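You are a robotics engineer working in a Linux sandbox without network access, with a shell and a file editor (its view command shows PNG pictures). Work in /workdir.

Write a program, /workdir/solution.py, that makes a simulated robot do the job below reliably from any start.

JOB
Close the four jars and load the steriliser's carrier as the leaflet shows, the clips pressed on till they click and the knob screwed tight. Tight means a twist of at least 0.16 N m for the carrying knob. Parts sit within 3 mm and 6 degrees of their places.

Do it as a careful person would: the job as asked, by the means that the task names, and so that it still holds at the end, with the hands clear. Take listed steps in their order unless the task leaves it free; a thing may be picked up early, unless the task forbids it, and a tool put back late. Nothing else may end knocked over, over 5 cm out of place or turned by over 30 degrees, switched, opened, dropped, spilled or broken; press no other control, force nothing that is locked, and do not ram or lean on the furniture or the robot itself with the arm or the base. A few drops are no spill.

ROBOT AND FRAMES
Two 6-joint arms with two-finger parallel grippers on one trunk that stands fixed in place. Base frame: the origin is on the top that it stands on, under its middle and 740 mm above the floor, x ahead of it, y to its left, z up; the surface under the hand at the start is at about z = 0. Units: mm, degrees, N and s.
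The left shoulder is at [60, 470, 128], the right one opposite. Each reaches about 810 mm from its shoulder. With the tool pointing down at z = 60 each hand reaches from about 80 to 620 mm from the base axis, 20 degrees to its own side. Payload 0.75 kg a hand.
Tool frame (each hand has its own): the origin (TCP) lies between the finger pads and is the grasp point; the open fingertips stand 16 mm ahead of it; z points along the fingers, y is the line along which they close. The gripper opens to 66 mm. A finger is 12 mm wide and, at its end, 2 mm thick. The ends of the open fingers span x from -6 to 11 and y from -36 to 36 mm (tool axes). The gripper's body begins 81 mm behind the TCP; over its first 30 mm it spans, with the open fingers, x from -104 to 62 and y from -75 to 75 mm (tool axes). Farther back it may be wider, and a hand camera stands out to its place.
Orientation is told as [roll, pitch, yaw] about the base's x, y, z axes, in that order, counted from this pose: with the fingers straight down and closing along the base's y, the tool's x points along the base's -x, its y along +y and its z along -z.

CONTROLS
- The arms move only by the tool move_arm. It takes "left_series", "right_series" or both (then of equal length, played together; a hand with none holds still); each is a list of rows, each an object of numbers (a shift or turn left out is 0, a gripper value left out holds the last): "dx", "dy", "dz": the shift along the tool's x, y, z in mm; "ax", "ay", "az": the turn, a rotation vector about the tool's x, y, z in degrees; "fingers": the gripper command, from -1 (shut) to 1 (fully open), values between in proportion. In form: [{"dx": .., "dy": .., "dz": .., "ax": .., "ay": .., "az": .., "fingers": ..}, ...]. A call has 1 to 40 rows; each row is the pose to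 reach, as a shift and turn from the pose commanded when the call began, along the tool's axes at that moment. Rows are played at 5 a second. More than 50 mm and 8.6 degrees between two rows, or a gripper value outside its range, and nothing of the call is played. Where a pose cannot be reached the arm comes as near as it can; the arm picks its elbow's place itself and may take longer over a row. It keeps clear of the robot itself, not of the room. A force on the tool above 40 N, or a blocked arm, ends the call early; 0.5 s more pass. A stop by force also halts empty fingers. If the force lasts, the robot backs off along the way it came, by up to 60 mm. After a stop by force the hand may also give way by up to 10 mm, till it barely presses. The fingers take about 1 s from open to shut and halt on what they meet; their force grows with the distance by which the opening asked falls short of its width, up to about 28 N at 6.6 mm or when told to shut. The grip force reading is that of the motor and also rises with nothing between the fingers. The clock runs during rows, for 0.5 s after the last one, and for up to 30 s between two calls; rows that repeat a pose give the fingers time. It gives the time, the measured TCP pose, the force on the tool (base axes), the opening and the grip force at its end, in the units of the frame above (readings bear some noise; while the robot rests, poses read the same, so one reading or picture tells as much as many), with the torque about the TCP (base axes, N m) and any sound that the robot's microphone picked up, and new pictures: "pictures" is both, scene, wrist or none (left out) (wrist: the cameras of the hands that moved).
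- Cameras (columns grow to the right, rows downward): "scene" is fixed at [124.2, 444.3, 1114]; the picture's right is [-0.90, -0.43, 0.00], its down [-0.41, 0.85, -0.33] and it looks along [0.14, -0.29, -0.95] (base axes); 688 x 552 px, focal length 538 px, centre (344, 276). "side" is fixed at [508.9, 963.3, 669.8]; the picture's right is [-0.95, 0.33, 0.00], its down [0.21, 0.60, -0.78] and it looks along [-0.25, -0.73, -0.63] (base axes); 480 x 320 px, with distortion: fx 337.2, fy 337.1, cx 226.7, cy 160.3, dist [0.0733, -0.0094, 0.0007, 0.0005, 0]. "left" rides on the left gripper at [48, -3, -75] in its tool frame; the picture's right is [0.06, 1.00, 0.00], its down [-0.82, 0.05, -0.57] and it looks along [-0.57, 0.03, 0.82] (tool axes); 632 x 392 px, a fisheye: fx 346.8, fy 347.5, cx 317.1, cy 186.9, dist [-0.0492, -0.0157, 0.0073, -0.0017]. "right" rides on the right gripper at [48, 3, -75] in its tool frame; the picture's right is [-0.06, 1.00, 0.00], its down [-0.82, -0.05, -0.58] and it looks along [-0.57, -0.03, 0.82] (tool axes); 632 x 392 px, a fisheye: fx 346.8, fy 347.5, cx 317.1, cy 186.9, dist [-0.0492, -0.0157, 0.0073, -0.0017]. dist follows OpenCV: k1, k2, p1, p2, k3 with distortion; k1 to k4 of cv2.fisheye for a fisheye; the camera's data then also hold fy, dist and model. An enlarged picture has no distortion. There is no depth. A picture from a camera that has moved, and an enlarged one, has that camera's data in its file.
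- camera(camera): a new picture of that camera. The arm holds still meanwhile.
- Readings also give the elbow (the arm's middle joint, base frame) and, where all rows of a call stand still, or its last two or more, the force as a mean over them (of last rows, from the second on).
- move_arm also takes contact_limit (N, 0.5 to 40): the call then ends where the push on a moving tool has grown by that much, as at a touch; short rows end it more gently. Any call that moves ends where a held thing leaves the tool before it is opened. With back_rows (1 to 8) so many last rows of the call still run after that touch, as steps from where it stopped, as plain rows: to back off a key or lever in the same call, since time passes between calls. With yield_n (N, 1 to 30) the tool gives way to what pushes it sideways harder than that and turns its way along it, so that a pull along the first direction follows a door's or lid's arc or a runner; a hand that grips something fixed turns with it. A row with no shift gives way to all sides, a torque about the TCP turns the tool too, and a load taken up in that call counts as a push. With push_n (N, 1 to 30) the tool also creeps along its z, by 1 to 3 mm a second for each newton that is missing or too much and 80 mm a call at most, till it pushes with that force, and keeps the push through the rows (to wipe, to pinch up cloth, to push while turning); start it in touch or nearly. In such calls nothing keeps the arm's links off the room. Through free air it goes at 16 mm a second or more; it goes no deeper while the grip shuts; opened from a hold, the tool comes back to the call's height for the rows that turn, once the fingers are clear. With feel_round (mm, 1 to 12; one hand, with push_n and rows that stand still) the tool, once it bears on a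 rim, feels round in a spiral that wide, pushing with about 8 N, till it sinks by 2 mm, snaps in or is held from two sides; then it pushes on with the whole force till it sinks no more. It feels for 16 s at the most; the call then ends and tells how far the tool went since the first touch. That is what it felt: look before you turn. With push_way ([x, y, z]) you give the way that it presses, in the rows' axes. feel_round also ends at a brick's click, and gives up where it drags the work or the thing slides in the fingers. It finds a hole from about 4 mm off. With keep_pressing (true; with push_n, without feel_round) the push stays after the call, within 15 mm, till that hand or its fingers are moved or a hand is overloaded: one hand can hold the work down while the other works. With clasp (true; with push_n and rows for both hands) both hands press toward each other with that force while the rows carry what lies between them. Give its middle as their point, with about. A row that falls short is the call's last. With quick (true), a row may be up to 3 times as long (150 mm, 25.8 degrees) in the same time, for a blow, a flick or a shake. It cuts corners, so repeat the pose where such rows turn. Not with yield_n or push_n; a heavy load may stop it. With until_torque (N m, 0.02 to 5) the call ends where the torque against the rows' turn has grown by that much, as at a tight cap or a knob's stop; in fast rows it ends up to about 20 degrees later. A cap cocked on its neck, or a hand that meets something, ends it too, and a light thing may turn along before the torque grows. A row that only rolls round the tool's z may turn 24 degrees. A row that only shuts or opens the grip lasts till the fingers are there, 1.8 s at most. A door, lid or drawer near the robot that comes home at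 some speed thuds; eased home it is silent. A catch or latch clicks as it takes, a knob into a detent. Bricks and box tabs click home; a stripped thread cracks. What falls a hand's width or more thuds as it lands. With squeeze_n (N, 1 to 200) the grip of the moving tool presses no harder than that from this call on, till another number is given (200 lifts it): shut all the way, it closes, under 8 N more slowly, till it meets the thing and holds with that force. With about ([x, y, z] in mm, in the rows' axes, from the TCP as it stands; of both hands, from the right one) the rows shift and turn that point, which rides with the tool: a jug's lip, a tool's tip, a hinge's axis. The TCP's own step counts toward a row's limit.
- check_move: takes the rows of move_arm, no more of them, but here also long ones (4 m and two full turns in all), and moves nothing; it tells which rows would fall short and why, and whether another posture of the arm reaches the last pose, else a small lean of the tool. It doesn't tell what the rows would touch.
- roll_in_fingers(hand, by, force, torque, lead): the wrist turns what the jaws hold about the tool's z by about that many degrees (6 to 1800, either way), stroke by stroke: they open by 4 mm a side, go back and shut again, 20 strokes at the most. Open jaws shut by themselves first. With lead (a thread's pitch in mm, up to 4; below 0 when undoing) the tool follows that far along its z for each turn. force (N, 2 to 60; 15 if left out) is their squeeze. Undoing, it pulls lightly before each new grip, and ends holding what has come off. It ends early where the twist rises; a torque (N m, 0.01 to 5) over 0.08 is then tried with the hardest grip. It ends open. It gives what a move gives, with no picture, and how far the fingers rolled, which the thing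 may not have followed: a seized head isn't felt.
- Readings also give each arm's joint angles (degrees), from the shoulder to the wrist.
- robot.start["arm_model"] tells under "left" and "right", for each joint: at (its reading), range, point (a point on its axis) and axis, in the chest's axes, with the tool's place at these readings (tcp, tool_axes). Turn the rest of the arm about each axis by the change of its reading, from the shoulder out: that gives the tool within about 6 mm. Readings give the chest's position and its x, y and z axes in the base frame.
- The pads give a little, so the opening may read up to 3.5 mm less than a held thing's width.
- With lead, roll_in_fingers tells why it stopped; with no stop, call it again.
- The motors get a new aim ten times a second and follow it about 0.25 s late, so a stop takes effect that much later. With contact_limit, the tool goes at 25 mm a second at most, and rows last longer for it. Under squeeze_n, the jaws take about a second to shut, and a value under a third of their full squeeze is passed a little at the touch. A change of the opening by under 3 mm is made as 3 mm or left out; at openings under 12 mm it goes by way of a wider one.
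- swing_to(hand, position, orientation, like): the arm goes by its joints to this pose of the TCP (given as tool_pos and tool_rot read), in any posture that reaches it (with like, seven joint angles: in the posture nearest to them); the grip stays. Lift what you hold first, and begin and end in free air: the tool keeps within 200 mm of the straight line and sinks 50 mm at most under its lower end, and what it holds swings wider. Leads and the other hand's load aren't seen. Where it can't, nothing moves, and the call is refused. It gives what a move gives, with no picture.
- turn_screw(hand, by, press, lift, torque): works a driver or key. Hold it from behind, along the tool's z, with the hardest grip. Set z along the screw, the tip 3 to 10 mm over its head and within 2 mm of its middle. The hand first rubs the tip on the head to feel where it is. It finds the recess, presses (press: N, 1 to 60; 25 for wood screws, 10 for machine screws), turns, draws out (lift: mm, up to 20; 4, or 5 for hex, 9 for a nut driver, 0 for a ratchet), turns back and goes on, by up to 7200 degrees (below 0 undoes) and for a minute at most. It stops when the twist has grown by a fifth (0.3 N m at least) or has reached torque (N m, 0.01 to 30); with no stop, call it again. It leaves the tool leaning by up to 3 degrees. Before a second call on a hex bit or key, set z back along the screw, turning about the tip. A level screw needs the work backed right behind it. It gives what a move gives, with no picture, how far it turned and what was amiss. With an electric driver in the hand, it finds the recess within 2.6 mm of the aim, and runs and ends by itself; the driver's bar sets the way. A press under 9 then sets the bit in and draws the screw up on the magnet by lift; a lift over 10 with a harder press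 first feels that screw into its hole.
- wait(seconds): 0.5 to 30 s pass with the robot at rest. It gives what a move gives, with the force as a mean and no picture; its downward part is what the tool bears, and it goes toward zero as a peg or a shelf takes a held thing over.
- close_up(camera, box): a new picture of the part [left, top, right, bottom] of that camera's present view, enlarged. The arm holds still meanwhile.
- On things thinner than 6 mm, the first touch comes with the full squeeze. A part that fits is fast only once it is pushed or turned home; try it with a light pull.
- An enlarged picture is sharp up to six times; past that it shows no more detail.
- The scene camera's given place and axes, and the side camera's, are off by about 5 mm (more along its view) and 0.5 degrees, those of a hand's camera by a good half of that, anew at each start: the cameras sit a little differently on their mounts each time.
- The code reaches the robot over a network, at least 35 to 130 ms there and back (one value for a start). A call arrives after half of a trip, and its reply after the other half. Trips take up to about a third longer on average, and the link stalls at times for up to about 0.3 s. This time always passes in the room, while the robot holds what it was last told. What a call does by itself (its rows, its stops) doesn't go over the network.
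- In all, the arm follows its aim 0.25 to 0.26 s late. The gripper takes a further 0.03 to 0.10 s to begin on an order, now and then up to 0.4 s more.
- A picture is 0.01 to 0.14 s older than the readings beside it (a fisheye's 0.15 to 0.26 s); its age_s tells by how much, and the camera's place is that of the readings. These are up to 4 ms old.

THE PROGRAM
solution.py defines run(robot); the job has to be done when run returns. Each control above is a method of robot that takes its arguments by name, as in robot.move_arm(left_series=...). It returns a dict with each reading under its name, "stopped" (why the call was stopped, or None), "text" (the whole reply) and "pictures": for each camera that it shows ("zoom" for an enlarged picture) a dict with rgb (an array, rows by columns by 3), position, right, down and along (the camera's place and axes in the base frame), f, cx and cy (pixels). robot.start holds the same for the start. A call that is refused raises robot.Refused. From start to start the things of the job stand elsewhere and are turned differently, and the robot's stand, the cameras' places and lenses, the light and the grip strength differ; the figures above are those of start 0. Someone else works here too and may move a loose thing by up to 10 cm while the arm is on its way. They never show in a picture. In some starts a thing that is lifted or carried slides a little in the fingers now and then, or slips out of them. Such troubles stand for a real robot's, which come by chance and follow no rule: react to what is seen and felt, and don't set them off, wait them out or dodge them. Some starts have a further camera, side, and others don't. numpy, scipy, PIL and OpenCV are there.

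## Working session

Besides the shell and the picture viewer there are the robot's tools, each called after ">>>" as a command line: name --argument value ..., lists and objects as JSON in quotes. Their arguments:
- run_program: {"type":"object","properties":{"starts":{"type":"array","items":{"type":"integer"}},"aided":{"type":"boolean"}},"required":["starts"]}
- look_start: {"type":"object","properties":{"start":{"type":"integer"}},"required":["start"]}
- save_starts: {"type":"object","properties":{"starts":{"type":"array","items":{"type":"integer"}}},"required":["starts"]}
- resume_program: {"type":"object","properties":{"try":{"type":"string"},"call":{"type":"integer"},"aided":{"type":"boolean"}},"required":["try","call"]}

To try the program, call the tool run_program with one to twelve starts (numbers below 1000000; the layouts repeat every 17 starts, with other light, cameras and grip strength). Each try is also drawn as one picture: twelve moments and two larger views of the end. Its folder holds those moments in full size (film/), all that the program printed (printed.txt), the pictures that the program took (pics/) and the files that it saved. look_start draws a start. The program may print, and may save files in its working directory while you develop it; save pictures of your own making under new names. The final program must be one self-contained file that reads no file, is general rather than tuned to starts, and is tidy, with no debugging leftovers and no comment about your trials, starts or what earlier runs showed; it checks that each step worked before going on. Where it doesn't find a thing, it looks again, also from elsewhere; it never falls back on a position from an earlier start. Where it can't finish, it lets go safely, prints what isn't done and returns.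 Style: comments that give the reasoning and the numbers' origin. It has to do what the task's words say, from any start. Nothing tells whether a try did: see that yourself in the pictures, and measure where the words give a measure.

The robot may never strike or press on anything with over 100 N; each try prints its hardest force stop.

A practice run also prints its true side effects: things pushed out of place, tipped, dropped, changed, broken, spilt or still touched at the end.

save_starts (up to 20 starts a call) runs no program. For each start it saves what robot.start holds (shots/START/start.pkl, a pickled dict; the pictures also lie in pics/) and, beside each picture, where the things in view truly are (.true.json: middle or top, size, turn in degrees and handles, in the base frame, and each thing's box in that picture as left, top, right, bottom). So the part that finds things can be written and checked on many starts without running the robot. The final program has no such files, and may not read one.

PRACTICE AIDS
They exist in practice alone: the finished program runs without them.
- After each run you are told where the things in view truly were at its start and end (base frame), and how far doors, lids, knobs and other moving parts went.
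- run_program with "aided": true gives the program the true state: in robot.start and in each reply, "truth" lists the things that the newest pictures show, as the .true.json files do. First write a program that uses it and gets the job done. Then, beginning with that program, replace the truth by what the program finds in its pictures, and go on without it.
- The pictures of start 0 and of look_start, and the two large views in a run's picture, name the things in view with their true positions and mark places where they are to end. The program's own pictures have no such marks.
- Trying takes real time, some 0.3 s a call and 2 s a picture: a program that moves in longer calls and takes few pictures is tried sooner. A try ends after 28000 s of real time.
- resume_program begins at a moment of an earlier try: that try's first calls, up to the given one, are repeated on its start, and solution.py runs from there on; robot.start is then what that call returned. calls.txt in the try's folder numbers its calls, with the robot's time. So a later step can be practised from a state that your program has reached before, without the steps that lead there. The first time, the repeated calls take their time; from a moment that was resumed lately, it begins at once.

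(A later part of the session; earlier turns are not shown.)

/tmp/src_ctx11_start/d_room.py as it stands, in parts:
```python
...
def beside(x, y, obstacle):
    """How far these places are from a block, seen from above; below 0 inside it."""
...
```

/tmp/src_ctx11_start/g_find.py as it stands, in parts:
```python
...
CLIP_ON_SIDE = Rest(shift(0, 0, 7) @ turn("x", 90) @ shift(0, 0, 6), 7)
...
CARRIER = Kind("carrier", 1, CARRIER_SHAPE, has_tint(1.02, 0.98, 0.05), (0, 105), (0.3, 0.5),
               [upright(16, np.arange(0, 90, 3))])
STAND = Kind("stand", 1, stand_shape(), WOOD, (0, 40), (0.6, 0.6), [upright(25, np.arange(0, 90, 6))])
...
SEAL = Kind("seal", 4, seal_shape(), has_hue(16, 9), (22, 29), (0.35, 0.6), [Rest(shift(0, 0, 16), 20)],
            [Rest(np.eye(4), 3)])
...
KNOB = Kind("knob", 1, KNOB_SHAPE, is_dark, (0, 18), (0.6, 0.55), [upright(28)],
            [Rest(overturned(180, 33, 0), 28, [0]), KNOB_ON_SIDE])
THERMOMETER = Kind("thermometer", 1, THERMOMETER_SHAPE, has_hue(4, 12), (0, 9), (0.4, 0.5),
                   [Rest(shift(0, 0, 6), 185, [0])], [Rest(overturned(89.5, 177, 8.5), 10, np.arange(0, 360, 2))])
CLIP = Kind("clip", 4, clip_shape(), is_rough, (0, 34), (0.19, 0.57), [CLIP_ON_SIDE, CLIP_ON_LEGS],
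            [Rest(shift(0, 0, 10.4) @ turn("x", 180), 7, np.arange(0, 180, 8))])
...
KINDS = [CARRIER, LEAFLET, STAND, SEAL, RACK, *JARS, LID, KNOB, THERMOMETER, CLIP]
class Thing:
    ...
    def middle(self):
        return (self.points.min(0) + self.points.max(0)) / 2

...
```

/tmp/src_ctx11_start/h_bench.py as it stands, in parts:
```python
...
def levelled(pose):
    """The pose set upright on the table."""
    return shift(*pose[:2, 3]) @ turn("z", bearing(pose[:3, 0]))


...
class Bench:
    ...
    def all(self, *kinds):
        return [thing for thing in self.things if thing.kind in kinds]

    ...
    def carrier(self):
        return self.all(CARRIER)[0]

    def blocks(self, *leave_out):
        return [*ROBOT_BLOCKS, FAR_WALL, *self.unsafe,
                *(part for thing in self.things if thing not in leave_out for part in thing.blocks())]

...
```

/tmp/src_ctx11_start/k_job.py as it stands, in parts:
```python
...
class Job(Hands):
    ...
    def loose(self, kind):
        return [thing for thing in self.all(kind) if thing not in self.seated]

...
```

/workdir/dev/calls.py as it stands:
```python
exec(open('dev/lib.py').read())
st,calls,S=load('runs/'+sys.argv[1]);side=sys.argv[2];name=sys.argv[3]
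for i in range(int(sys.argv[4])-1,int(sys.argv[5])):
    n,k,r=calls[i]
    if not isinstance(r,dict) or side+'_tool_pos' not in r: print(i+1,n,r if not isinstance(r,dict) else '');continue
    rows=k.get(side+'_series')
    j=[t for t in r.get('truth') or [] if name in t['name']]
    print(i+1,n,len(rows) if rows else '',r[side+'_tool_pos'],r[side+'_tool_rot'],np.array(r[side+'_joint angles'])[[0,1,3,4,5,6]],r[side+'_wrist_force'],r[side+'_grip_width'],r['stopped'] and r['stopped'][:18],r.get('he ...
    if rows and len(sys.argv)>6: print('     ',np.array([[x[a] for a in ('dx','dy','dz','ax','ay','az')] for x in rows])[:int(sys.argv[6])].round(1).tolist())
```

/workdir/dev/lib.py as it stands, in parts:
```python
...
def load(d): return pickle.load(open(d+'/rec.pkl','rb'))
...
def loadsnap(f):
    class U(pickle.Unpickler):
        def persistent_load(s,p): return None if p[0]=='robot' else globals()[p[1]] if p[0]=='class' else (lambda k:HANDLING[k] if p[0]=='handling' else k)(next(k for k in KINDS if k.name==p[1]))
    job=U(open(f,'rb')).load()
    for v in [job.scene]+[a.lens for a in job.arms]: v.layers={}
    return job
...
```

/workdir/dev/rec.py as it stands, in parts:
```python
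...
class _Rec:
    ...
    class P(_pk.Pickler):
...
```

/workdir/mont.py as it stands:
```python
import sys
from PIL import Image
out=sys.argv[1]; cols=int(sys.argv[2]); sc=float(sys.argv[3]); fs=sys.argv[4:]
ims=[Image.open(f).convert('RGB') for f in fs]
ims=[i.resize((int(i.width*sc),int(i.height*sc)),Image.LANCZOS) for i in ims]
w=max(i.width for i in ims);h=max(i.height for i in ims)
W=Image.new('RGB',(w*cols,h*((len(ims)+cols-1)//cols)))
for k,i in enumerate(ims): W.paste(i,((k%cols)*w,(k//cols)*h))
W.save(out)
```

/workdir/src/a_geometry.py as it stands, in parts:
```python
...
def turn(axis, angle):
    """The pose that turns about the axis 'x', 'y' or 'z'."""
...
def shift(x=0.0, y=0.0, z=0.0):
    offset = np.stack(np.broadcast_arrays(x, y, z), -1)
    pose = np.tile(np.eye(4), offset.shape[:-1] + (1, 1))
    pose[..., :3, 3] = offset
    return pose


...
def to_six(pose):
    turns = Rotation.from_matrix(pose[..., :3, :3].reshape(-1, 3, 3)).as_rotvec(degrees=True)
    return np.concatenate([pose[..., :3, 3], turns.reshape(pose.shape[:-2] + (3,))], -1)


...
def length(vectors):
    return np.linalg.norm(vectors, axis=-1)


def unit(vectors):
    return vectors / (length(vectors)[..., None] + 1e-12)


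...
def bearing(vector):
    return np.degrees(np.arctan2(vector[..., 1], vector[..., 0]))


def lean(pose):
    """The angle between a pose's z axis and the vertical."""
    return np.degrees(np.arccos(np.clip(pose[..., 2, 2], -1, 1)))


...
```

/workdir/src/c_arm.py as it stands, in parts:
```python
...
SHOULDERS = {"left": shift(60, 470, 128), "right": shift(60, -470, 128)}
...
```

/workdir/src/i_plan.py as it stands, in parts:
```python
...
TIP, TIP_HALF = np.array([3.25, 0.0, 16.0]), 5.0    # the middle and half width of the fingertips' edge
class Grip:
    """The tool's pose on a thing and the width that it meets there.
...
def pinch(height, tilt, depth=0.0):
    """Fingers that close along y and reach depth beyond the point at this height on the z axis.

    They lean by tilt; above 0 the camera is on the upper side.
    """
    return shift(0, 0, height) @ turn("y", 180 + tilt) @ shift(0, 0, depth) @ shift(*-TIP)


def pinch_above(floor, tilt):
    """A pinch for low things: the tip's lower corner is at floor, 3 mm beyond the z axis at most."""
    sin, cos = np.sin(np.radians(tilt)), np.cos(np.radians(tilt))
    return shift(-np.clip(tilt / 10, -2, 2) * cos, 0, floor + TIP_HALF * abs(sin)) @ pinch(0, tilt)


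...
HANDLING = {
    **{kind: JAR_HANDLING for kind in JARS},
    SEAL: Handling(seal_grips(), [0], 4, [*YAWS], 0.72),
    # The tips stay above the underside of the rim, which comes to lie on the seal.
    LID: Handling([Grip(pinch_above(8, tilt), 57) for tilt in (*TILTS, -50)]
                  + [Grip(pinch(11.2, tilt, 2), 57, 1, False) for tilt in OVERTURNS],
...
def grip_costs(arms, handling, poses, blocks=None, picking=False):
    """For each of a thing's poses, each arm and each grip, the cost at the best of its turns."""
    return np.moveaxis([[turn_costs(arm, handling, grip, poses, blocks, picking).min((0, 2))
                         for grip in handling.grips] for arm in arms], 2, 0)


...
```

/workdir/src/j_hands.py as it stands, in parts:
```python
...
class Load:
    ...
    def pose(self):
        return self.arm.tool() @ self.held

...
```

```bash
cd /workdir; cat > /tmp/a5.py <<'E'
exec(open('dev/lib.py').read())
job=loadsnap('runs/036_start204/s0884.snap')
for t in job.things: print(t.kind.name,t.middle.round(),end='; ')
t=min(job.loose(CLIP),key=lambda t:length(t.middle-[560,0,7]));H=HANDLING[CLIP]
print('\n',to_six(t.pose),bearing(t.pose[:3,0]),t.pose[:3,2])
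for name,bl in (('none',None),('table',[]),('all',job.blocks(t)),('no thermo',job.blocks(t,*job.all(THERMOMETER))),('no stand',job.blocks(t,*job.all(THERMOMETER,STAND))),('no carrier',job.blocks(t,job.carrier,*job.seated))):
    c=grip_costs(job.arms,H,t.pose[None],bl,True)[0]
    print(name,[(job.arms[a].side[0],int(g),round(float(c[a,g]),1)) for a,g in np.argwhere(np.isfinite(c))])
for i,g in enumerate(H.grips): print(i,round(180-lean(t.pose@g.pose)),end=', ')
E
python3 /tmp/a5.py; python3 mont.py /tmp/o.png 1 1 runs/036_start204/film/$(ls runs/036_start204/film | sed -n 4p)
```

```text
carrier [385.  65.  74.]; leaflet [705. 279. 130.]; stand [ 585. -136.   23.]; seal [341.  19.  91.]; seal [431.  16.  92.]; seal [342. 110.  91.]; seal [436. 111.  91.]; rack [ 238. -245.    2.]; cherry jar [434. 110.  51.]; mirabelle jar [340. 112.  51.]; lid [339.  19.  95.]; lid [340. 112.  95.]; lid [430.  18.  96.]; lid [435. 109.  95.]; knob [ 527. -353.   17.]; thermometer [ 585. -136.   98.]; clip [ 660. -214.    7.]; clip [430.  18.  97.]; clip [339.  19.  97.]; damson jar [339.  20.  51.]; bean jar [430.  17.  51.]; clip [567.   6.   7.]; 
 [558.89  -2.54   6.73  85.04 -33.77 -34.08] -43.406154901379665 [-0.69 -0.73  0.01]
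none [('l', 21, 0.6), ('l', 25, 0.9), ('l', 27, 0.9), ('r', 0, 2.4), ('r', 1, 2.4), ('r', 2, 1.8), ('r', 3, 1.8), ('r', 4, 1.0), ('r', 5, 1.1), ('r', 6, 0.3), ('r', 7, 0.7), ('r', 9, 2.0), ('r', 10, 2.0), ('r', 11, 2.0), ('r', 12, 2.0), ('r', 13, 2.1), ('r', 14, 2.1), ('r', 21, 1.5), ('r', 27, 1.5)]
table [('l', 21, 0.7), ('l', 25, 0.9), ('l', 27, 0.9), ('r', 4, 1.1), ('r', 5, 1.2), ('r', 6, 0.4), ('r', 7, 0.7), ('r', 21, 1.6), ('r', 27, 1.6)]
all []
no thermo []
no stand []
no carrier [('l', 21, 0.7), ('l', 25, 0.9), ('l', 27, 0.9), ('r', 4, 1.3), ('r', 5, 1.4), ('r', 6, 0.4), ('r', 7, 0.7), ('r', 21, 1.6), ('r', 27, 1.6)]
0 90, 1 90, 2 70, 3 70, 4 45, 5 45, 6 30, 7 30, 8 90, 9 90, 10 90, 11 90, 12 90, 13 90, 14 90, 15 0, 16 15, 17 15, 18 30, 19 30, 20 42, 21 45, 22 0, 23 15, 24 15, 25 30, 26 30, 27 42, 28 45, 29 30, 30 42, 31 52, 32 30, 33 42, 34 52, 35 30, 36 42, 37 52, 38 30, 39 42, 40 52, 
```

View /tmp/o.png

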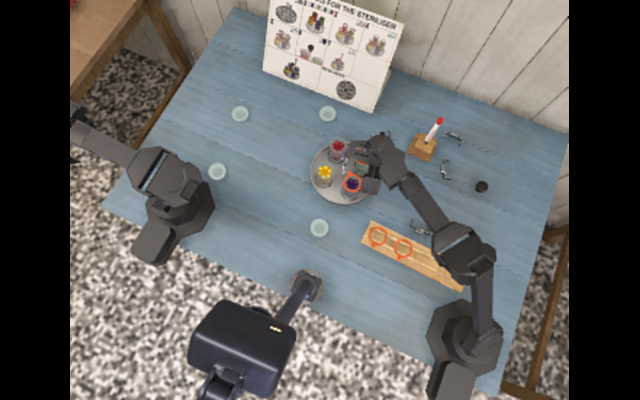

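```bash
cd /workdir; cat > dev/cover.py <<'E'
exec(open('dev/lib.py').read())
D=pickle.load(open('dev/det.pkl','rb'));K={k.name:k for k in KINDS}
rng=np.random.default_rng(0);tot={}
for s in sorted(D):
    st=pickle.load(open(f'shots/{s%17}/start.pkl','rb'))
    b=Job(type('R',(),{'start':st}));b.things=[Thing(K[n],p) for n,p in D[s]]
    if not b.all(CARRIER): continue
    for t in b.things:
        z={'seal':16,'thermometer':6}.get(t.kind.name,0)
        if lean(t.pose)<10: t.pose=shift(0,0,z)@levelled(t.pose)
        elif t.kind is CLIP: t.pose[2,3]=7
    out=[]
    for n,step in enumerate(b.steps):
        mine=[t for t in b.things if t.kind in {x.kind for x in step}]
        full=[p for x in step[:3] if len(step)>1 for p in Thing(x.kind,b.carrier.pose@x.local).blocks()]+[p for x in step[3:] for p in Thing(x.kind,b.carrier.pose@x.local).blocks()]
        for t in mine:
            bl=b.blocks(*mine)+full;H=HANDLING[t.kind];P=[t.pose]
            while len(P)<(13 if t.kind not in(SEAL,THERMOMETER) else 1):
                d=rng.uniform(30,100)*unit(rng.normal(size=2));p=shift(*d)@t.pose;m=Thing(t.kind,p).middle
                if min(beside(*m[:2],x) for x in bl)>45 and m[0]<700 and min(length(m[:2]-S[:2,3]) for S in SHOULDERS.values())<760: P.append(p)
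                elif rng.random()<0.02: break
            c=grip_costs(b.arms,H,np.array(P),bl,True).min((1,2));ok=np.isfinite(c)
            k=t.kind.name.split()[-1];tot.setdefault(k,[]).extend(ok[1:])
            if not ok[0] or ok.mean()<0.7: out.append(f'{k}{t.middle[:2].round().astype(int)} {"ok" if ok[0] else "NO"} {ok[1:].sum()}/{len(ok)-1}')
        for x in step:
            l=[t for t in mine if t.kind is x.kind and t not in b.seated]
            if l: l[0].pose=b.carrier.pose@x.local;x.thing=l[0]
    print(s%17,out,flush=True)
print({k:(round(np.mean(v),3),len(v)) for k,v in tot.items() if v})
E
time python3 dev/cover.py
```

```text
2 ['clip[593 -49] ok 5/12']
3 []
5 []
6 []
7 []
8 []
12 []
15 []
16 []
{'jar': (np.float64(1.0), 363), 'lid': (np.float64(1.0), 390), 'clip': (np.float64(0.964), 414), 'knob': (np.float64(1.0), 93)}
real	2m29.759s
user	2m27.041s
sys	0m2.424s
```

```bash
cd /workdir; cat > /tmp/a6.py <<'E'
exec(open('dev/lib.py').read())
rng=np.random.default_rng(0)
sides=turn("z",[0,180]);lying=turn("x",-90)
def across(tilts,skews):
    g=[Grip(lying @ shift(0, -5.2) @ side @ pinch_above(-5, tilt), 10.4, 0, False, skews=skews) for side in sides for tilt in tilts]
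    for x in g: x.opening=min(66,23.4+max(skews)**2/90)
    return g
def ends(angles,skews=(0,10,-10)):
    grips=[]
    for angle in angles:
        sin, cos = np.sin(np.radians(angle)), np.cos(np.radians(angle))
        tip = shift(0, -min(angle / 22, 5.5 - TIP_HALF * cos), 4 + TIP_HALF * sin) @ turn("z", 90)
        grips += [Grip(tip @ side @ pinch(0, tilt), 26.2, 0.2, tilt >= -20, skews=skews) for side, tilt in zip(sides, (angle, -angle))]
    return grips
def legs(tilts): return [Grip(lying @ shift(x, 13) @ turn("z", 90) @ side @ pinch_above(-5, way * tilt), 3.5, 0.6, False, skews=(0,15,-15,30,-30)) for x in (-31.5, 31.5) for side, way in zip(sides, (1, -1)) for tilt in tilts]
sets={'now':HANDLING[CLIP].grips,'t37':across((36,-37),(0,15,-15,30,-30)),'t52':across((-53,),(0,15,-15,30,-30)),'s45':across((30,-30,42,-45),(45,-45)),'s60':across((30,-30,42,-45),(60,-60)),
 's45t':across((36,-37,-53),(45,-45)),'s60t':across((36,-37,-53),(60,-60)),'e':ends((37,52)),'leg':legs((36,60))}
res={k:[] for k in sets};where=[]
for f in ('runs/036_start204/s0884.snap',sorted(glob.glob('runs/036_start207/s*.snap'))[-5],sorted(glob.glob('runs/036_start109/s*.snap'))[-5]):
    job=loadsnap(f);bl=job.blocks(*job.loose(CLIP),*job.loose(KNOB))
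    P=[]
    while len(P)<60:
        m=rng.uniform([480,-200],[680,120])
        if min(beside(*m,x) for x in bl)>45 and min(length(m-S[:2,3]) for S in SHOULDERS.values())<760: P.append(shift(*m)@turn('z',rng.uniform(0,360))@CLIP_ON_SIDE.pose)
    where+=[p[:2,3] for p in P]
    for k,g in sets.items():
        H=copy.copy(HANDLING[CLIP]);H.grips=g;res[k]+=list(np.isfinite(grip_costs(job.arms,H,np.array(P),bl,True).min((1,2))))
res={k:np.array(v) for k,v in res.items()};cur=res['now'];print(cur.mean())
for _ in range(6):
    print({k:round((cur|v).mean(),2) for k,v in res.items()});k=max(res,key=lambda k:(cur|res[k]).sum());cur=cur|res[k];print('add',k)
print(np.array(where)[~cur].round().tolist())
E
time python3 /tmp/a6.py
```

```text
0.7611111111111111
{'now': np.float64(0.76), 't37': np.float64(0.77), 't52': np.float64(0.77), 's45': np.float64(0.77), 's60': np.float64(0.78), 's45t': np.float64(0.77), 's60t': np.float64(0.78), 'e': np.float64(0.78), 'leg': np.float64(0.77)}
add e
{'now': np.float64(0.78), 't37': np.float64(0.79), 't52': np.float64(0.79), 's45': np.float64(0.79), 's60': np.float64(0.79), 's45t': np.float64(0.79), 's60t': np.float64(0.79), 'e': np.float64(0.78), 'leg': np.float64(0.79)}
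add t37
{'now': np.float64(0.79), 't37': np.float64(0.79), 't52': np.float64(0.81), 's45': np.float64(0.8), 's60': np.float64(0.81), 's45t': np.float64(0.8), 's60t': np.float64(0.8), 'e': np.float64(0.79), 'leg': np.float64(0.79)}
add t52
{'now': np.float64(0.81), 't37': np.float64(0.81), 't52': np.float64(0.81), 's45': np.float64(0.81), 's60': np.float64(0.82), 's45t': np.float64(0.81), 's60t': np.float64(0.81), 'e': np.float64(0.81), 'leg': np.float64(0.81)}
add s60
{'now': np.float64(0.82), 't37': np.float64(0.82), 't52': np.float64(0.82), 's45': np.float64(0.82), 's60': np.float64(0.82), 's45t': np.float64(0.82), 's60t': np.float64(0.82), 'e': np.float64(0.82), 'leg': np.float64(0.82)}
add s45
{'now': np.float64(0.82), 't37': np.float64(0.82), 't52': np.float64(0.82), 's45': np.float64(0.82), 's60': np.float64(0.82), 's45t': np.float64(0.82), 's60t': np.float64(0.82), 'e': np.float64(0.82), 'leg': np.float64(0.82)}
add now
[[664.0, -65.0], [664.0, -53.0], [557.0, 36.0], [629.0, -41.0], [670.0, -76.0], [684.0, -101.0], [641.0, -50.0], [635.0, -48.0], [671.0, 23.0], [669.0, 41.0], [656.0, 9.0], [588.0, -13.0], [668.0, 24.0], [625.0, -25.0], [659.0, -10.0], [592.0, 32.0], [648.0, -9.0], [569.0, -14.0], [665.0, -29.0], [571.0, -15.0], [572.0, -14.0], [623.0, -20.0], [615.0, 17.0], [551.0, -12.0], [583.0, 19.0], [583.0, 43.0], [648.0, -24.0], [586.0, 48.0], [671.0, 23.0], [657.0, 61.0], [550.0, -27.0], [562.0, -11.0]]
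real	0m17.961s
user	0m18.043s
sys	0m0.092s
```

```bash
cd /workdir; grep -nE "TROUBLE|plan|PLACED|REFUSED" runs/036_start204/out.txt | cut -c1-330 | tail -32 | sed -e 's/\^//g; s/~//g; s/  */ /g' | cut -c1-250; grep -E "EXAMINE" runs/036_start204/out.txt | grep -E "score 0\.[5-9]" | sed -e 's/np.float64//g' | awk '{print $1,$4,$5,$6}' | tr '\n' ';'
```

```text
525:[871] PLACED clip [-0. 0. 0.] 0.0 0.0 t 1285.0
527:[871] TROUBLE the clip cannot be brought to its place from where it seems to be [' ', ' ', ' raise Lost(thing, "cannot be brought to its place from where it seems to be")']
534:[884] TROUBLE the clip cannot be brought to its place from where it seems to be [' ', ' ', ' raise Lost(thing, "cannot be brought to its place from where it seems to be")']
541:[893] TROUBLE the clip cannot be brought to its place from where it seems to be [' ', ' ', ' raise Lost(thing, "cannot be brought to its place from where it seems to be")']
548:[902] TROUBLE the clip cannot be brought to its place from where it seems to be [' ', ' ', ' raise Lost(thing, "cannot be brought to its place from where it seems to be")']
626:[1045] TROUBLE no free way for the left arm [' File "solution.py", line 1390, in go_by_joints', ' ', ' raise Trouble(f"no free way for the {arm.side} arm")']
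627:[1045] plan [('right', 19, 30, [116.0, 200.0]), ('left', 4, 45, [430.0, 440.0]), ('left', 8, 0, [435.0, 109.0])] 5.27
641:[1077] plan [('left', 4, 45, [390.0, 440.0]), ('left', 8, 0, [435.0, 109.0])] 3.22
643:[1088] TROUBLE the left hand has met something [' File "solution.py", line 518, in settle', ' ', ' raise Trouble(f"the {self.side} hand has met something")']
644:[1088] plan [('left', 6, 60, [340.0, 112.0])] 2.75
646:[1094] TROUBLE the left hand has met something [' File "solution.py", line 518, in settle', ' ', ' raise Trouble(f"the {self.side} hand has met something")']
647:[1094] plan [('left', 4, 45, [340.0, 112.0])] 2.94
649:[1100] TROUBLE the left hand has met something [' File "solution.py", line 518, in settle', ' ', ' raise Trouble(f"the {self.side} hand has met something")']
650:[1100] plan [('left', 6, 60, [340.0, 112.0])] 3.16
679:[1149] PLACED clip [0. 0. 0.] 0.0 0.0 t 2048.8
769:[1337] TROUBLE the clip cannot be brought to its place from where it seems to be [' ', ' ', ' raise Lost(thing, "cannot be brought to its place from where it seems to be")']
873:[1555] TROUBLE the clip cannot be brought to its place from where it seems to be [' ', ' ', ' raise Lost(thing, "cannot be brought to its place from where it seems to be")']
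963:[1751] TROUBLE no free way for the left arm [' File "solution.py", line 1390, in go_by_joints', ' ', ' raise Trouble(f"no free way for the {arm.side} arm")']
1041:[1979] TROUBLE the left arm was stopped: stopped in row 9 (left hand): the force on the tool passed its limit at 50 N (the readings are from after the stop); the commanded pose is now the measured one [' File "solution.py", line 1390, in go_by_j
1042:[1994] REFUSED move_arm row 5 steps farther than a row can; nothing moved
1043:[1994] TROUBLE a move of the left arm was refused: row 5 steps farther than a row can; nothing moved [' File "solution.py", line 484, in follow', ' ', ' raise Trouble(f"a move of the {self.side} arm was refused: {refusal}") from None']
1044:[1995] REFUSED move_arm row 5 steps farther than a row can; nothing moved
1045:[1995] TROUBLE a move of the left arm was refused: row 5 steps farther than a row can; nothing moved [' File "solution.py", line 484, in follow', ' ', ' raise Trouble(f"a move of the {self.side} arm was refused: {refusal}") from None']
1046:[1996] REFUSED move_arm row 5 steps farther than a row can; nothing moved
1047:[1996] TROUBLE a move of the left arm was refused: row 5 steps farther than a row can; nothing moved [' File "solution.py", line 484, in follow', ' ', ' raise Trouble(f"a move of the {self.side} arm was refused: {refusal}") from None']
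1048:[1997] REFUSED move_arm row 5 steps farther than a row can; nothing moved
1049:[1997] TROUBLE a move of the left arm was refused: row 5 steps farther than a row can; nothing moved [' File "solution.py", line 484, in follow', ' ', ' raise Trouble(f"a move of the {self.side} arm was refused: {refusal}") from None']
1050:[1998] REFUSED move_arm row 5 steps farther than a row can; nothing moved
1051:[1998] TROUBLE a move of the left arm was refused: row 5 steps farther than a row can; nothing moved [' File "solution.py", line 484, in follow', ' ', ' raise Trouble(f"a move of the {self.side} arm was refused: {refusal}") from None']
1052:[1999] REFUSED move_arm row 5 steps farther than a row can; nothing moved
1053:[1999] TROUBLE a move of the left arm was refused: row 5 steps farther than a row can; nothing moved [' File "solution.py", line 484, in follow', ' ', ' raise Trouble(f"a move of the {self.side} arm was refused: {refusal}") from None']
1054:[2000] REFUSED move_arm row 5 steps farther than a row can; nothing moved
[884] [567.87 5.35 6.99];[884] [567.87 5.35 6.99];[893] [567.93 5.24 6.99];[893] [567.93 5.24 6.99];[902] [567.91 5.47 7.;[902] [567.91 5.47 7.;[1337] [554.32 -8.19 16.9;[1337] [554.32 -8.19 16.9;[1555] [558.4 -6.03 7.;[1555] [558.4 -6.03 7.;
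```

```bash
cd /workdir; python3 dev/calls.py 036_start204 left clip 1083 1101 | cut -c1-170; python3 dev/calls.py 036_start204 left zzz 1974 1994 | cut -c1-200; sed -n 1036,1041p runs/036_start204/out.txt | sed -e 's/np.float64//g' | cut -c1-200; python3 - <<'E'
import pickle,numpy as np
np.set_printoptions(suppress=True,precision=1,linewidth=200)
st,calls,S=pickle.load(open('/workdir/runs/036_start204/rec.pkl','rb'))
print(np.array([[x[a] for a in ('dx','dy','dz','ax','ay','az')] for x in calls[1993][1]['left_series']])[:7])
E
```

```text
1083 move_arm 16 [325.4, 348.8, 189.9] [-19.1, -7.6, -88.0] [ 15.9  -2.2 102.4  12.7  95.9 -73.9] [0.9, -1.0, 3.5] 40.6 None  [101.0, 182.0, 7.0]
1084 move_arm 16 [148.4, 203.7, 48.2] [-1.7, -43.0, 178.2] [  51.    15.7  117.8   30.2   80.5 -145.9] [0.1, 0.7, 2.4] 40.6 None  [101.0, 182.0, 7.0]
1085 wait  [148.1, 203.9, 47.4] [-1.8, -43.1, 178.3] [  51.    15.8  117.8   30.2   80.5 -145.9] [-0.6, 1.1, 2.5] 40.6 None  [101.0, 182.0, 7.0]
1086 close_up 
1087 move_arm 2 [152.0, 193.2, 36.3] [-0.8, -46.7, 175.8] [  50.8   21.   114.2   31.5   82.6 -148.9] [-4.3, 5.6, 0.6] 40.6 None  [101.0, 182.0, 7.0]
1088 swing_to  [131.4, 160.8, 23.5] [1.2, -46.7, 175.6] [  55.6   24.   112.4   36.2   78.8 -147.2] [-3.8, 6.4, 1.6] 40.6 None  [101.0, 182.0, 7.0]
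1089 move_arm 3 [132.1, 159.5, 23.3] [1.4, -46.7, 175.6] [  55.6   24.1  112.3   36.4   78.7 -147.1] [-2.6, 4.1, 2.3] 40.6 None  [101.0, 182.0, 7.0]
1090 move_arm 4 [118.4, 196.2, 29.9] [-0.7, -31.2, 175.2] [  60.5   10.7  124.    27.1   67.2 -140.1] [3.9, -7.8, -2.6] 40.6 None  [87.0, 184.0, 7.0]
1091 wait  [118.2, 196.4, 30.0] [-0.6, -30.8, 175.2] [  60.6   10.4  124.3   27.    66.8 -140. ] [4.0, -6.0, -4.6] 40.6 None  [87.0, 184.0, 7.0]
1092 close_up 
1093 move_arm 2 [120.6, 168.3, 26.4] [-0.7, -32.0, 171.0] [  62.8   16.1  116.8   26.5   70.1 -140.7] [-3.6, 6.4, 0.5] 40.6 None  [87.0, 184.0, 7.0]
1094 swing_to  [116.8, 172.2, 33.1] [-0.3, -34.0, 172.8] [  61.8   14.9  117.9   28.6   71.1 -140.7] [3.7, -7.5, -4.2] 40.6 None  [87.0, 184.0, 7.0]
1095 move_arm 3 [116.2, 172.9, 33.2] [-0.3, -34.1, 172.9] [  61.8   14.8  118.1   28.6   71.1 -140.7] [2.9, -5.3, -3.8] 40.6 None  [87.0, 184.0, 7.0]
1096 move_arm 3 [108.2, 173.6, 42.4] [0.0, -48.2, 172.5] [  58.2   20.4  114.8   35.6   81.9 -146.6] [-4.5, 6.6, 1.1] 40.6 None  [87.0, 184.0, 7.0]
1097 wait  [108.2, 173.4, 42.4] [0.1, -48.2, 172.5] [  58.2   20.4  114.8   35.6   81.9 -146.6] [-3.5, 5.0, 1.1] 40.6 None  [87.0, 184.0, 7.0]
1098 close_up 
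1099 move_arm 2 [129.1, 181.3, 25.4] [-1.2, -47.0, 171.8] [  55.8   23.3  113.4   32.1   81.5 -149. ] [-3.8, 5.6, 2.6] 40.6 None  [87.0, 184.0, 7.0]
1100 swing_to  [126.7, 176.0, 29.3] [0.2, -48.1, 172.4] [  55.6   23.2  113.3   34.1   81.7 -149. ] [4.6, -6.6, -5.3] 40.6 None  [87.0, 184.0, 7.0]
1101 move_arm 3 [126.6, 176.1, 30.1] [0.3, -48.2, 172.3] [  55.6   23.1  113.4   34.2   81.8 -149. ] [3.7, -5.2, -4.3] 40.6 None  [87.0, 184.0, 7.0]
1974 wait  [-43.2, 79.0, 73.4] [-69.6, 16.9, -83.3] [ 77.7  28.8 108.9  68.3  83.3 -30.6] [-1.3, 6.2, 3.1] 0.0 None  []
1975 close_up 
1976 move_arm 19 [169.1, 66.2, 203.8] [-86.4, -8.4, -58.7] [ 47.   20.8 104.   80.6  97.2 -44.2] [5.6, -5.6, -3.3] 0.0 None  []
1977 move_arm 19 [212.6, 148.8, 209.2] [-66.2, -3.2, -51.7] [ 34.9   5.4 110.6  62.   92.4 -33.4] [1.1, -0.4, 3.3] 0.0 None  []
1978 move_arm 19 [225.7, 259.8, 27.2] [-45.6, 4.1, -48.8] [ 23.9  13.1 130.   41.9  69.5 -50.2] [2.1, -1.8, 1.2] 0.0 None  []
1979 move_arm 18 [227.1, 286.0, 13.8] [-39.9, 4.2, -46.8] [ 21.3  10.8 134.   38.   64.2 -50. ] [-2.6, 1.2, 2.1] 0.0 stopped in row 9 (  []
1980 swing_to  [506.2, 878.1, 370.7] [-28.4, -57.1, 37.1] [-55.5  29.2  40.2  46.8  69.7 -34. ] [-8.1, -12.8, -8.2] 0.0 None  []
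1981 move_arm 21 [399.2, 925.8, 433.2] [-21.8, -70.8, 42.4] [-67.8  15.8  56.   55.5  59.7 -48. ] [5.6, 13.3, 6.7] 0.0 None  []
1982 move_arm 21 [285.9, 924.2, 488.4] [22.9, -82.8, 9.7] [-80.3   0.8  72.9  67.9  52.4 -66.4] [0.9, 10.0, 6.8] 0.0 None  []
1983 move_arm 21 [191.5, 879.4, 521.6] [108.2, -76.5, -64.4] [-92.9 -14.6  90.4  83.3  49.9 -87.8] [-0.5, 8.1, 5.5] 0.0 None  []
1984 move_arm 21 [127.3, 812.0, 532.1] [122.2, -62.2, -67.1] [-105.3  -29.6  107.3   98.7   51.8 -109.6] [-2.2, 5.0, 5.3] 0.0 None  []
1985 move_arm 21 [108.4, 765.0, 524.8] [124.8, -53.4, -63.3] [-112.2  -39.2  118.   106.5   54.7 -121.5] [0.6, -3.8, -5.1] 0.0 None  []
1986 move_arm 21 [154.9, 813.4, 547.4] [122.1, -62.9, -71.6] [-100.1  -27.7  102.7   96.    50.7 -105.4] [0.0, -5.4, -6.5] 0.0 None  []
1987 move_arm 21 [224.9, 851.7, 552.5] [116.8, -72.3, -76.9] [-87.6 -16.3  88.3  84.5  48.6 -88.9] [-0.6, -6.7, -6.2] 0.0 None  []
1988 move_arm 21 [326.1, 868.4, 542.6] [90.7, -81.1, -63.4] [-73.9  -3.6  71.9  70.7  50.2 -70.3] [-1.5, -8.0, -7.2] 0.0 None  []
1989 move_arm 21 [443.7, 844.0, 514.4] [14.7, -81.4, -0.7] [-59.5   9.3  55.3  58.6  55.5 -53.4] [-5.1, -8.0, -10.1] 0.0 None  []
1990 move_arm 21 [554.4, 770.7, 471.7] [-12.5, -72.6, 12.8] [-44.8  21.3  39.9  49.3  63.2 -40.2] [-10.2, -10.5, -10.6] 0.0 None  []
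1991 move_arm 21 [525.0, 687.7, 458.8] [-17.0, -55.0, 11.3] [-39.2  15.7  40.3  39.2  81.2 -27.3] [12.6, 11.2, 12.4] 0.0 None  []
1992 move_arm 21 [385.7, 619.8, 580.5] [-31.8, -63.9, 45.1] [-39.  -14.4  56.7  27.4  74.3  -5.1] [4.6, 3.5, 9.6] 0.0 None  []
1993 move_arm 20 [123.6, 496.4, 624.2] [-82.4, -49.4, 117.9] [-39.5 -54.3  69.1   5.9  80.2  38.8] [-0.6, 0.3, 7.9] 0.0 None  []
1994 move_arm ('refused', 'row 5 steps farther than a row can; nothing moved')
[1942]   found clip []
[1942]   found clip []
[1956] look_around [ 540. -200.    0.] ['clip']
[1958]   found clip []
[1958]   found clip ['[381. 165.   7.] 0.38/0.55', '[382. 116.  17.] 0.27/0.56', '[293.  66.   7.] 0.28/0.52', '[302. 132.   7.] 0.35/0.49', '[340.  -4.   7.] 0.34/0.48', '[409. -32.   7.] 0.42/0.37']
[1979] TROUBLE the left arm was stopped: stopped in row 9 (left hand): the force on the tool passed its limit at 50 N (the readings are from after the stop); the commanded pose is now the measured one
[[-12.1  16.9  10.6  -0.    1.8  -8.3]
 [-16.   33.7  24.9  -1.5   5.  -16. ]
 [-11.6  48.9  40.5  -4.4   9.2 -22.7]
 [  0.4  61.9  54.7  -8.6  14.3 -28.2]
 [ 18.5  72.6  65.1 -13.9  19.8 -32.3]
 [ 40.4  81.2  69.5 -20.2  25.6 -34.7]
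 [ 63.5  88.7  66.9 -27.2  31.1 -35.4]]
```

```bash
cd /workdir; cat > dev/texts.py <<'E'
import pickle,re,sys,glob,collections
C=collections.defaultdict(list)
for run in sum([sorted(glob.glob('runs/%s*'%a)) for a in sys.argv[1:]],[]):
    try: st,calls,S=pickle.load(open(run+'/rec.pkl','rb'))
    except Exception: continue
    for i,(n,k,r) in enumerate(calls):
        if isinstance(r,dict):
            for l in r.get('text','').split('\n'):
                if re.match(r'(t|left_\w+( angles)?|right_\w+( angles)?|chest \w+|truth|stops so far):',l) or 'joints allow' in l or n in('close_up','camera'): continue
                C[re.sub(r'-?[\d.]+','#',l)[:230]].append((run[5:],i+1))
        else: C['REF '+re.sub(r'-?[\d.]+','#',r[1])[:200]].append((run[5:],i+1))
for k,v in sorted(C.items(),key=lambda x:-len(x[1])): print(len(v),k,v[:6] if len(v)<100 else '')
E
python3 dev/texts.py 036 035
```

```text
2223 left_mean force: [#, #, #] 
2223 right_mean force: [#, #, #] 
21 heard: snap [('036_start109', 748), ('036_start109', 799), ('036_start109', 880), ('036_start109', 962), ('036_start204', 789), ('036_start204', 870)]
15 stopped in row # (left hand): the force on the tool passed its limit at # N (the readings are from after the stop); the commanded pose is now the measured one [('036_start123', 201), ('036_start123', 204), ('036_start123', 277), ('036_start123', 302), ('036_start123', 391), ('036_start123', 449)]
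8 stopped in row # (right hand): the force on the tool passed its limit at # N (the readings are from after the stop); the commanded pose is now the measured one [('036_start123', 332), ('036_start123', 357), ('036_start123', 420), ('036_start123', 476), ('035_start123', 258), ('035_start123', 281)]
7 REF row # steps farther than a row can; nothing moved [('036_start204', 1994), ('036_start204', 1995), ('036_start204', 1996), ('036_start204', 1997), ('036_start204', 1998), ('036_start204', 1999)]
6 left hand out of reach, approached as far as the arm can: row # (row #: joint # at its end (# is at the shoulder); short by # mm and # degrees) [('036_start204', 1869), ('036_start204', 1872), ('036_start204', 1873), ('036_start204', 1895), ('036_start204', 1953), ('036_start204', 1954)]
5 left hand out of reach, approached as far as the arm can: row # (row #: the arm is stretched; short by # mm and # degrees) [('036_start204', 1888), ('036_start204', 1889), ('036_start204', 1890), ('036_start204', 1900), ('036_start204', 1912)]
4 stopped in row # (left hand): the torque grew by the amount asked; the commanded pose is now the measured one [('036_start109', 1094), ('036_start205', 1125), ('036_start207', 1097), ('035_start107', 1336)]
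3 stopped in row # (left hand): the held thing left the tool; the commanded pose is now the measured one [('036_start121', 225), ('036_start123', 107), ('036_start205', 113)]
3 left hand out of reach, approached as far as the arm can: row # (row #: the arm would meet the robot's body; short by # mm and # degrees) [('036_start204', 959), ('036_start204', 1040), ('036_start204', 1319)]
2 stopped in row # (left hand): the force on the tool changed by as much as was asked; the commanded pose now lies on the row's line, as far along as the tool got [('036_start123', 281), ('036_start204', 242)]
2 stopped in row # (right hand): the force on the tool changed by as much as was asked; the commanded pose now lies on the row's line, as far along as the tool got [('036_start123', 424), ('035_start123', 262)]
1 right hand out of reach, approached as far as the arm can: row # (row #: the arm would meet the robot's body; short by # mm and # degrees) [('036_start204', 1411)]
```

```bash
cd /workdir && ls && wc -l src/* && cat mk.sh && cat dev/cur.py && cat dev/rec.py && cat dev/sub.py
```

```text
dev
mk.sh
mont.py
pics
runs
shots
solution.py
src
start0
   121 src/a_geometry.py
   103 src/b_camera.py
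   331 src/c_arm.py
   142 src/d_room.py
   225 src/e_edges.py
   102 src/f_shapes.py
   224 src/g_find.py
   370 src/h_bench.py
   233 src/i_plan.py
   298 src/j_hands.py
   409 src/k_job.py
  2558 total
#!/bin/bash
cd /workdir; cat src/[a-z]_*.py dev/cur.py "$@" dev/rec.py > solution.py; python3 -c "import ast;ast.parse(open('solution.py').read())"
RESUME=[]


# ---- development harness (not part of the solution)
import pickle as _pk, time as _tm, traceback as _tb
np.set_printoptions(suppress=True,precision=2,linewidth=220)
def _strip(r):
    if not isinstance(r,dict): return r
    r=dict(r)
    if r.get('pictures'): r['pictures']={k:{a:b for a,b in v.items() if a!='rgb'} for k,v in r['pictures'].items()}
    return r
class _Rec:
    def __init__(s,robot):
        s._r=robot;s.start=robot.start;s.Refused=robot.Refused;s.calls=[];s.truth=robot.start.get('truth')
    def __getattr__(s,name):
        f=getattr(s._r,name)
        def g(**k):
            try: r=f(**k)
            except s.Refused as e:
                s.calls.append((name,k,('refused',str(e))));log('REFUSED',name,str(e)[:300]);raise
            s.calls.append((name,k,_strip(r)))
            if r.get('truth'): s.truth=r['truth']
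            return r
        return g
_out=None;_rec=None;_t0=_tm.time();SAVE={}
def log(*a):
    global _out
    if _out is None: _out=open('out.txt','w')
    print(f'[{len(_rec.calls)+_base if _rec else 0}]',*a,file=_out,flush=True)
def show(view,shape,pose,pillars=(),tag=''):
    im=view.rgb.copy();e,c,fr=shape.outline(view,pose,pillars)
    for u,f in zip(view.pixels(apply(pose,e[:,:3])),fr):
        if np.all(np.abs(u)<5000): cv2.circle(im,(int(u[0]*8),int(u[1]*8)),10 if f else 6,(255,0,255) if f else (0,255,255),-1,cv2.LINE_AA,3)
    cv2.putText(im,f'{len(_rec.calls)+_base} {tag}',(5,30),0,1,(255,255,0),2)
    global _n;_n+=1
    cv2.imwrite(f'v{len(_rec.calls)+_base:04d}_{_n:03d}.jpg',im[...,::-1])
    with open('views.pkl','ab') as f: _pk.dump((len(_rec.calls)+_base,pack(view),pose,pillars),f)
def pack(view): return dict(view.__dict__,layers={},rgb=cv2.imencode('.png',view.rgb)[1],hidden=np.packbits(view.hidden))
_n=0;_base=0
def snap(job):
    K={id(k):k.name for k in KINDS};T={id(t):i for i,t in enumerate(job.things)}
    class P(_pk.Pickler):
        def persistent_id(s,o):
            if isinstance(o,Kind): return ('kind',o.name)
            if isinstance(o,_Rec): return ('robot',)
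            if isinstance(o,Handling): return ('handling',next(k.name for k in HANDLING if HANDLING[k] is o))
            if isinstance(o,type) and o.__name__ in globals() and globals()[o.__name__] is o: return ('class',o.__name__)
        def reducer_override(s,o):
            if type(o).__name__ in('Arm','View','Thing','Lead','Job','Hands','Seat','Grip','Load'): return (object.__new__,(type(o),),{k:v for k,v in o.__dict__.items() if k!='layers'})
            return NotImplemented
    with open(f's{len(_rec.calls)+_base:04d}.snap','wb') as f: P(f).dump(job)
def restore(run,call):
    global _base;_base=call
    class U(_pk.Unpickler):
        def persistent_load(s,p): return _rec if p[0]=='robot' else globals()[p[1]] if p[0]=='class' else (lambda k:HANDLING[k] if p[0]=='handling' else k)(next(k for k in KINDS if k.name==p[1]))
    job=U(open(f'/workdir/runs/{run}/s{call:04d}.snap','rb')).load()
    for v in [job.scene]+[a.lens for a in job.arms]: v.layers={}
    return job
def truth(name,near):
    ts=[t for t in (_rec.truth or []) if name.split()[-1] in t['name']]
    if ts: t=min(ts,key=lambda t:length(np.array(t['centre'])-near));log('   truth',t['name'],t['centre'],t['yaw'],t['tilt'],t['foot_top_z'])
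_run=run
def run(robot):
    global _rec
    _rec=_Rec(robot)
    try: _run(_rec)
    except Exception:
        log(_tb.format_exc());print(_tb.format_exc()[-400:])
    finally:
        log('real time',round(_tm.time()-_t0),'cpu',round(_tm.process_time()),'peak',__import__('resource').getrusage(0).ru_maxrss//1024)
        _pk.dump((_strip(robot.start),_rec.calls,SAVE),open('rec.pkl','wb'))
_fresh=_run
def _run(robot):
    if robot.start['t']<1: return _fresh(robot)
    import glob
    for run_,call in RESUME:
        b=restore(run_,call)
        if abs(max(a.reply['t'] for a in b.arms)-robot.start['t'])<12: break
    else: raise RuntimeError('no snap %s'%robot.start['t'])
    for a in b.arms: a.__dict__.setdefault('sides',None)
    b.move=None
    if 'resumed' in globals(): return resumed(b)
    try_to(b.work);b.withdraw();print(b.undone())
def sub(f,a,b,n=1):
    f='/workdir/src/'+f
    s=open(f).read();assert s.count(a)>=1,(f,a);open(f,'w').write(s.replace(a,b) if n==0 else s.replace(a,b,n))
def cut(f,a,b,new):
    f='/workdir/src/'+f
    s=open(f).read();i=s.index(a);j=s.index(b,i) if b else len(s);open(f,'w').write(s[:i]+new+s[j:])
```

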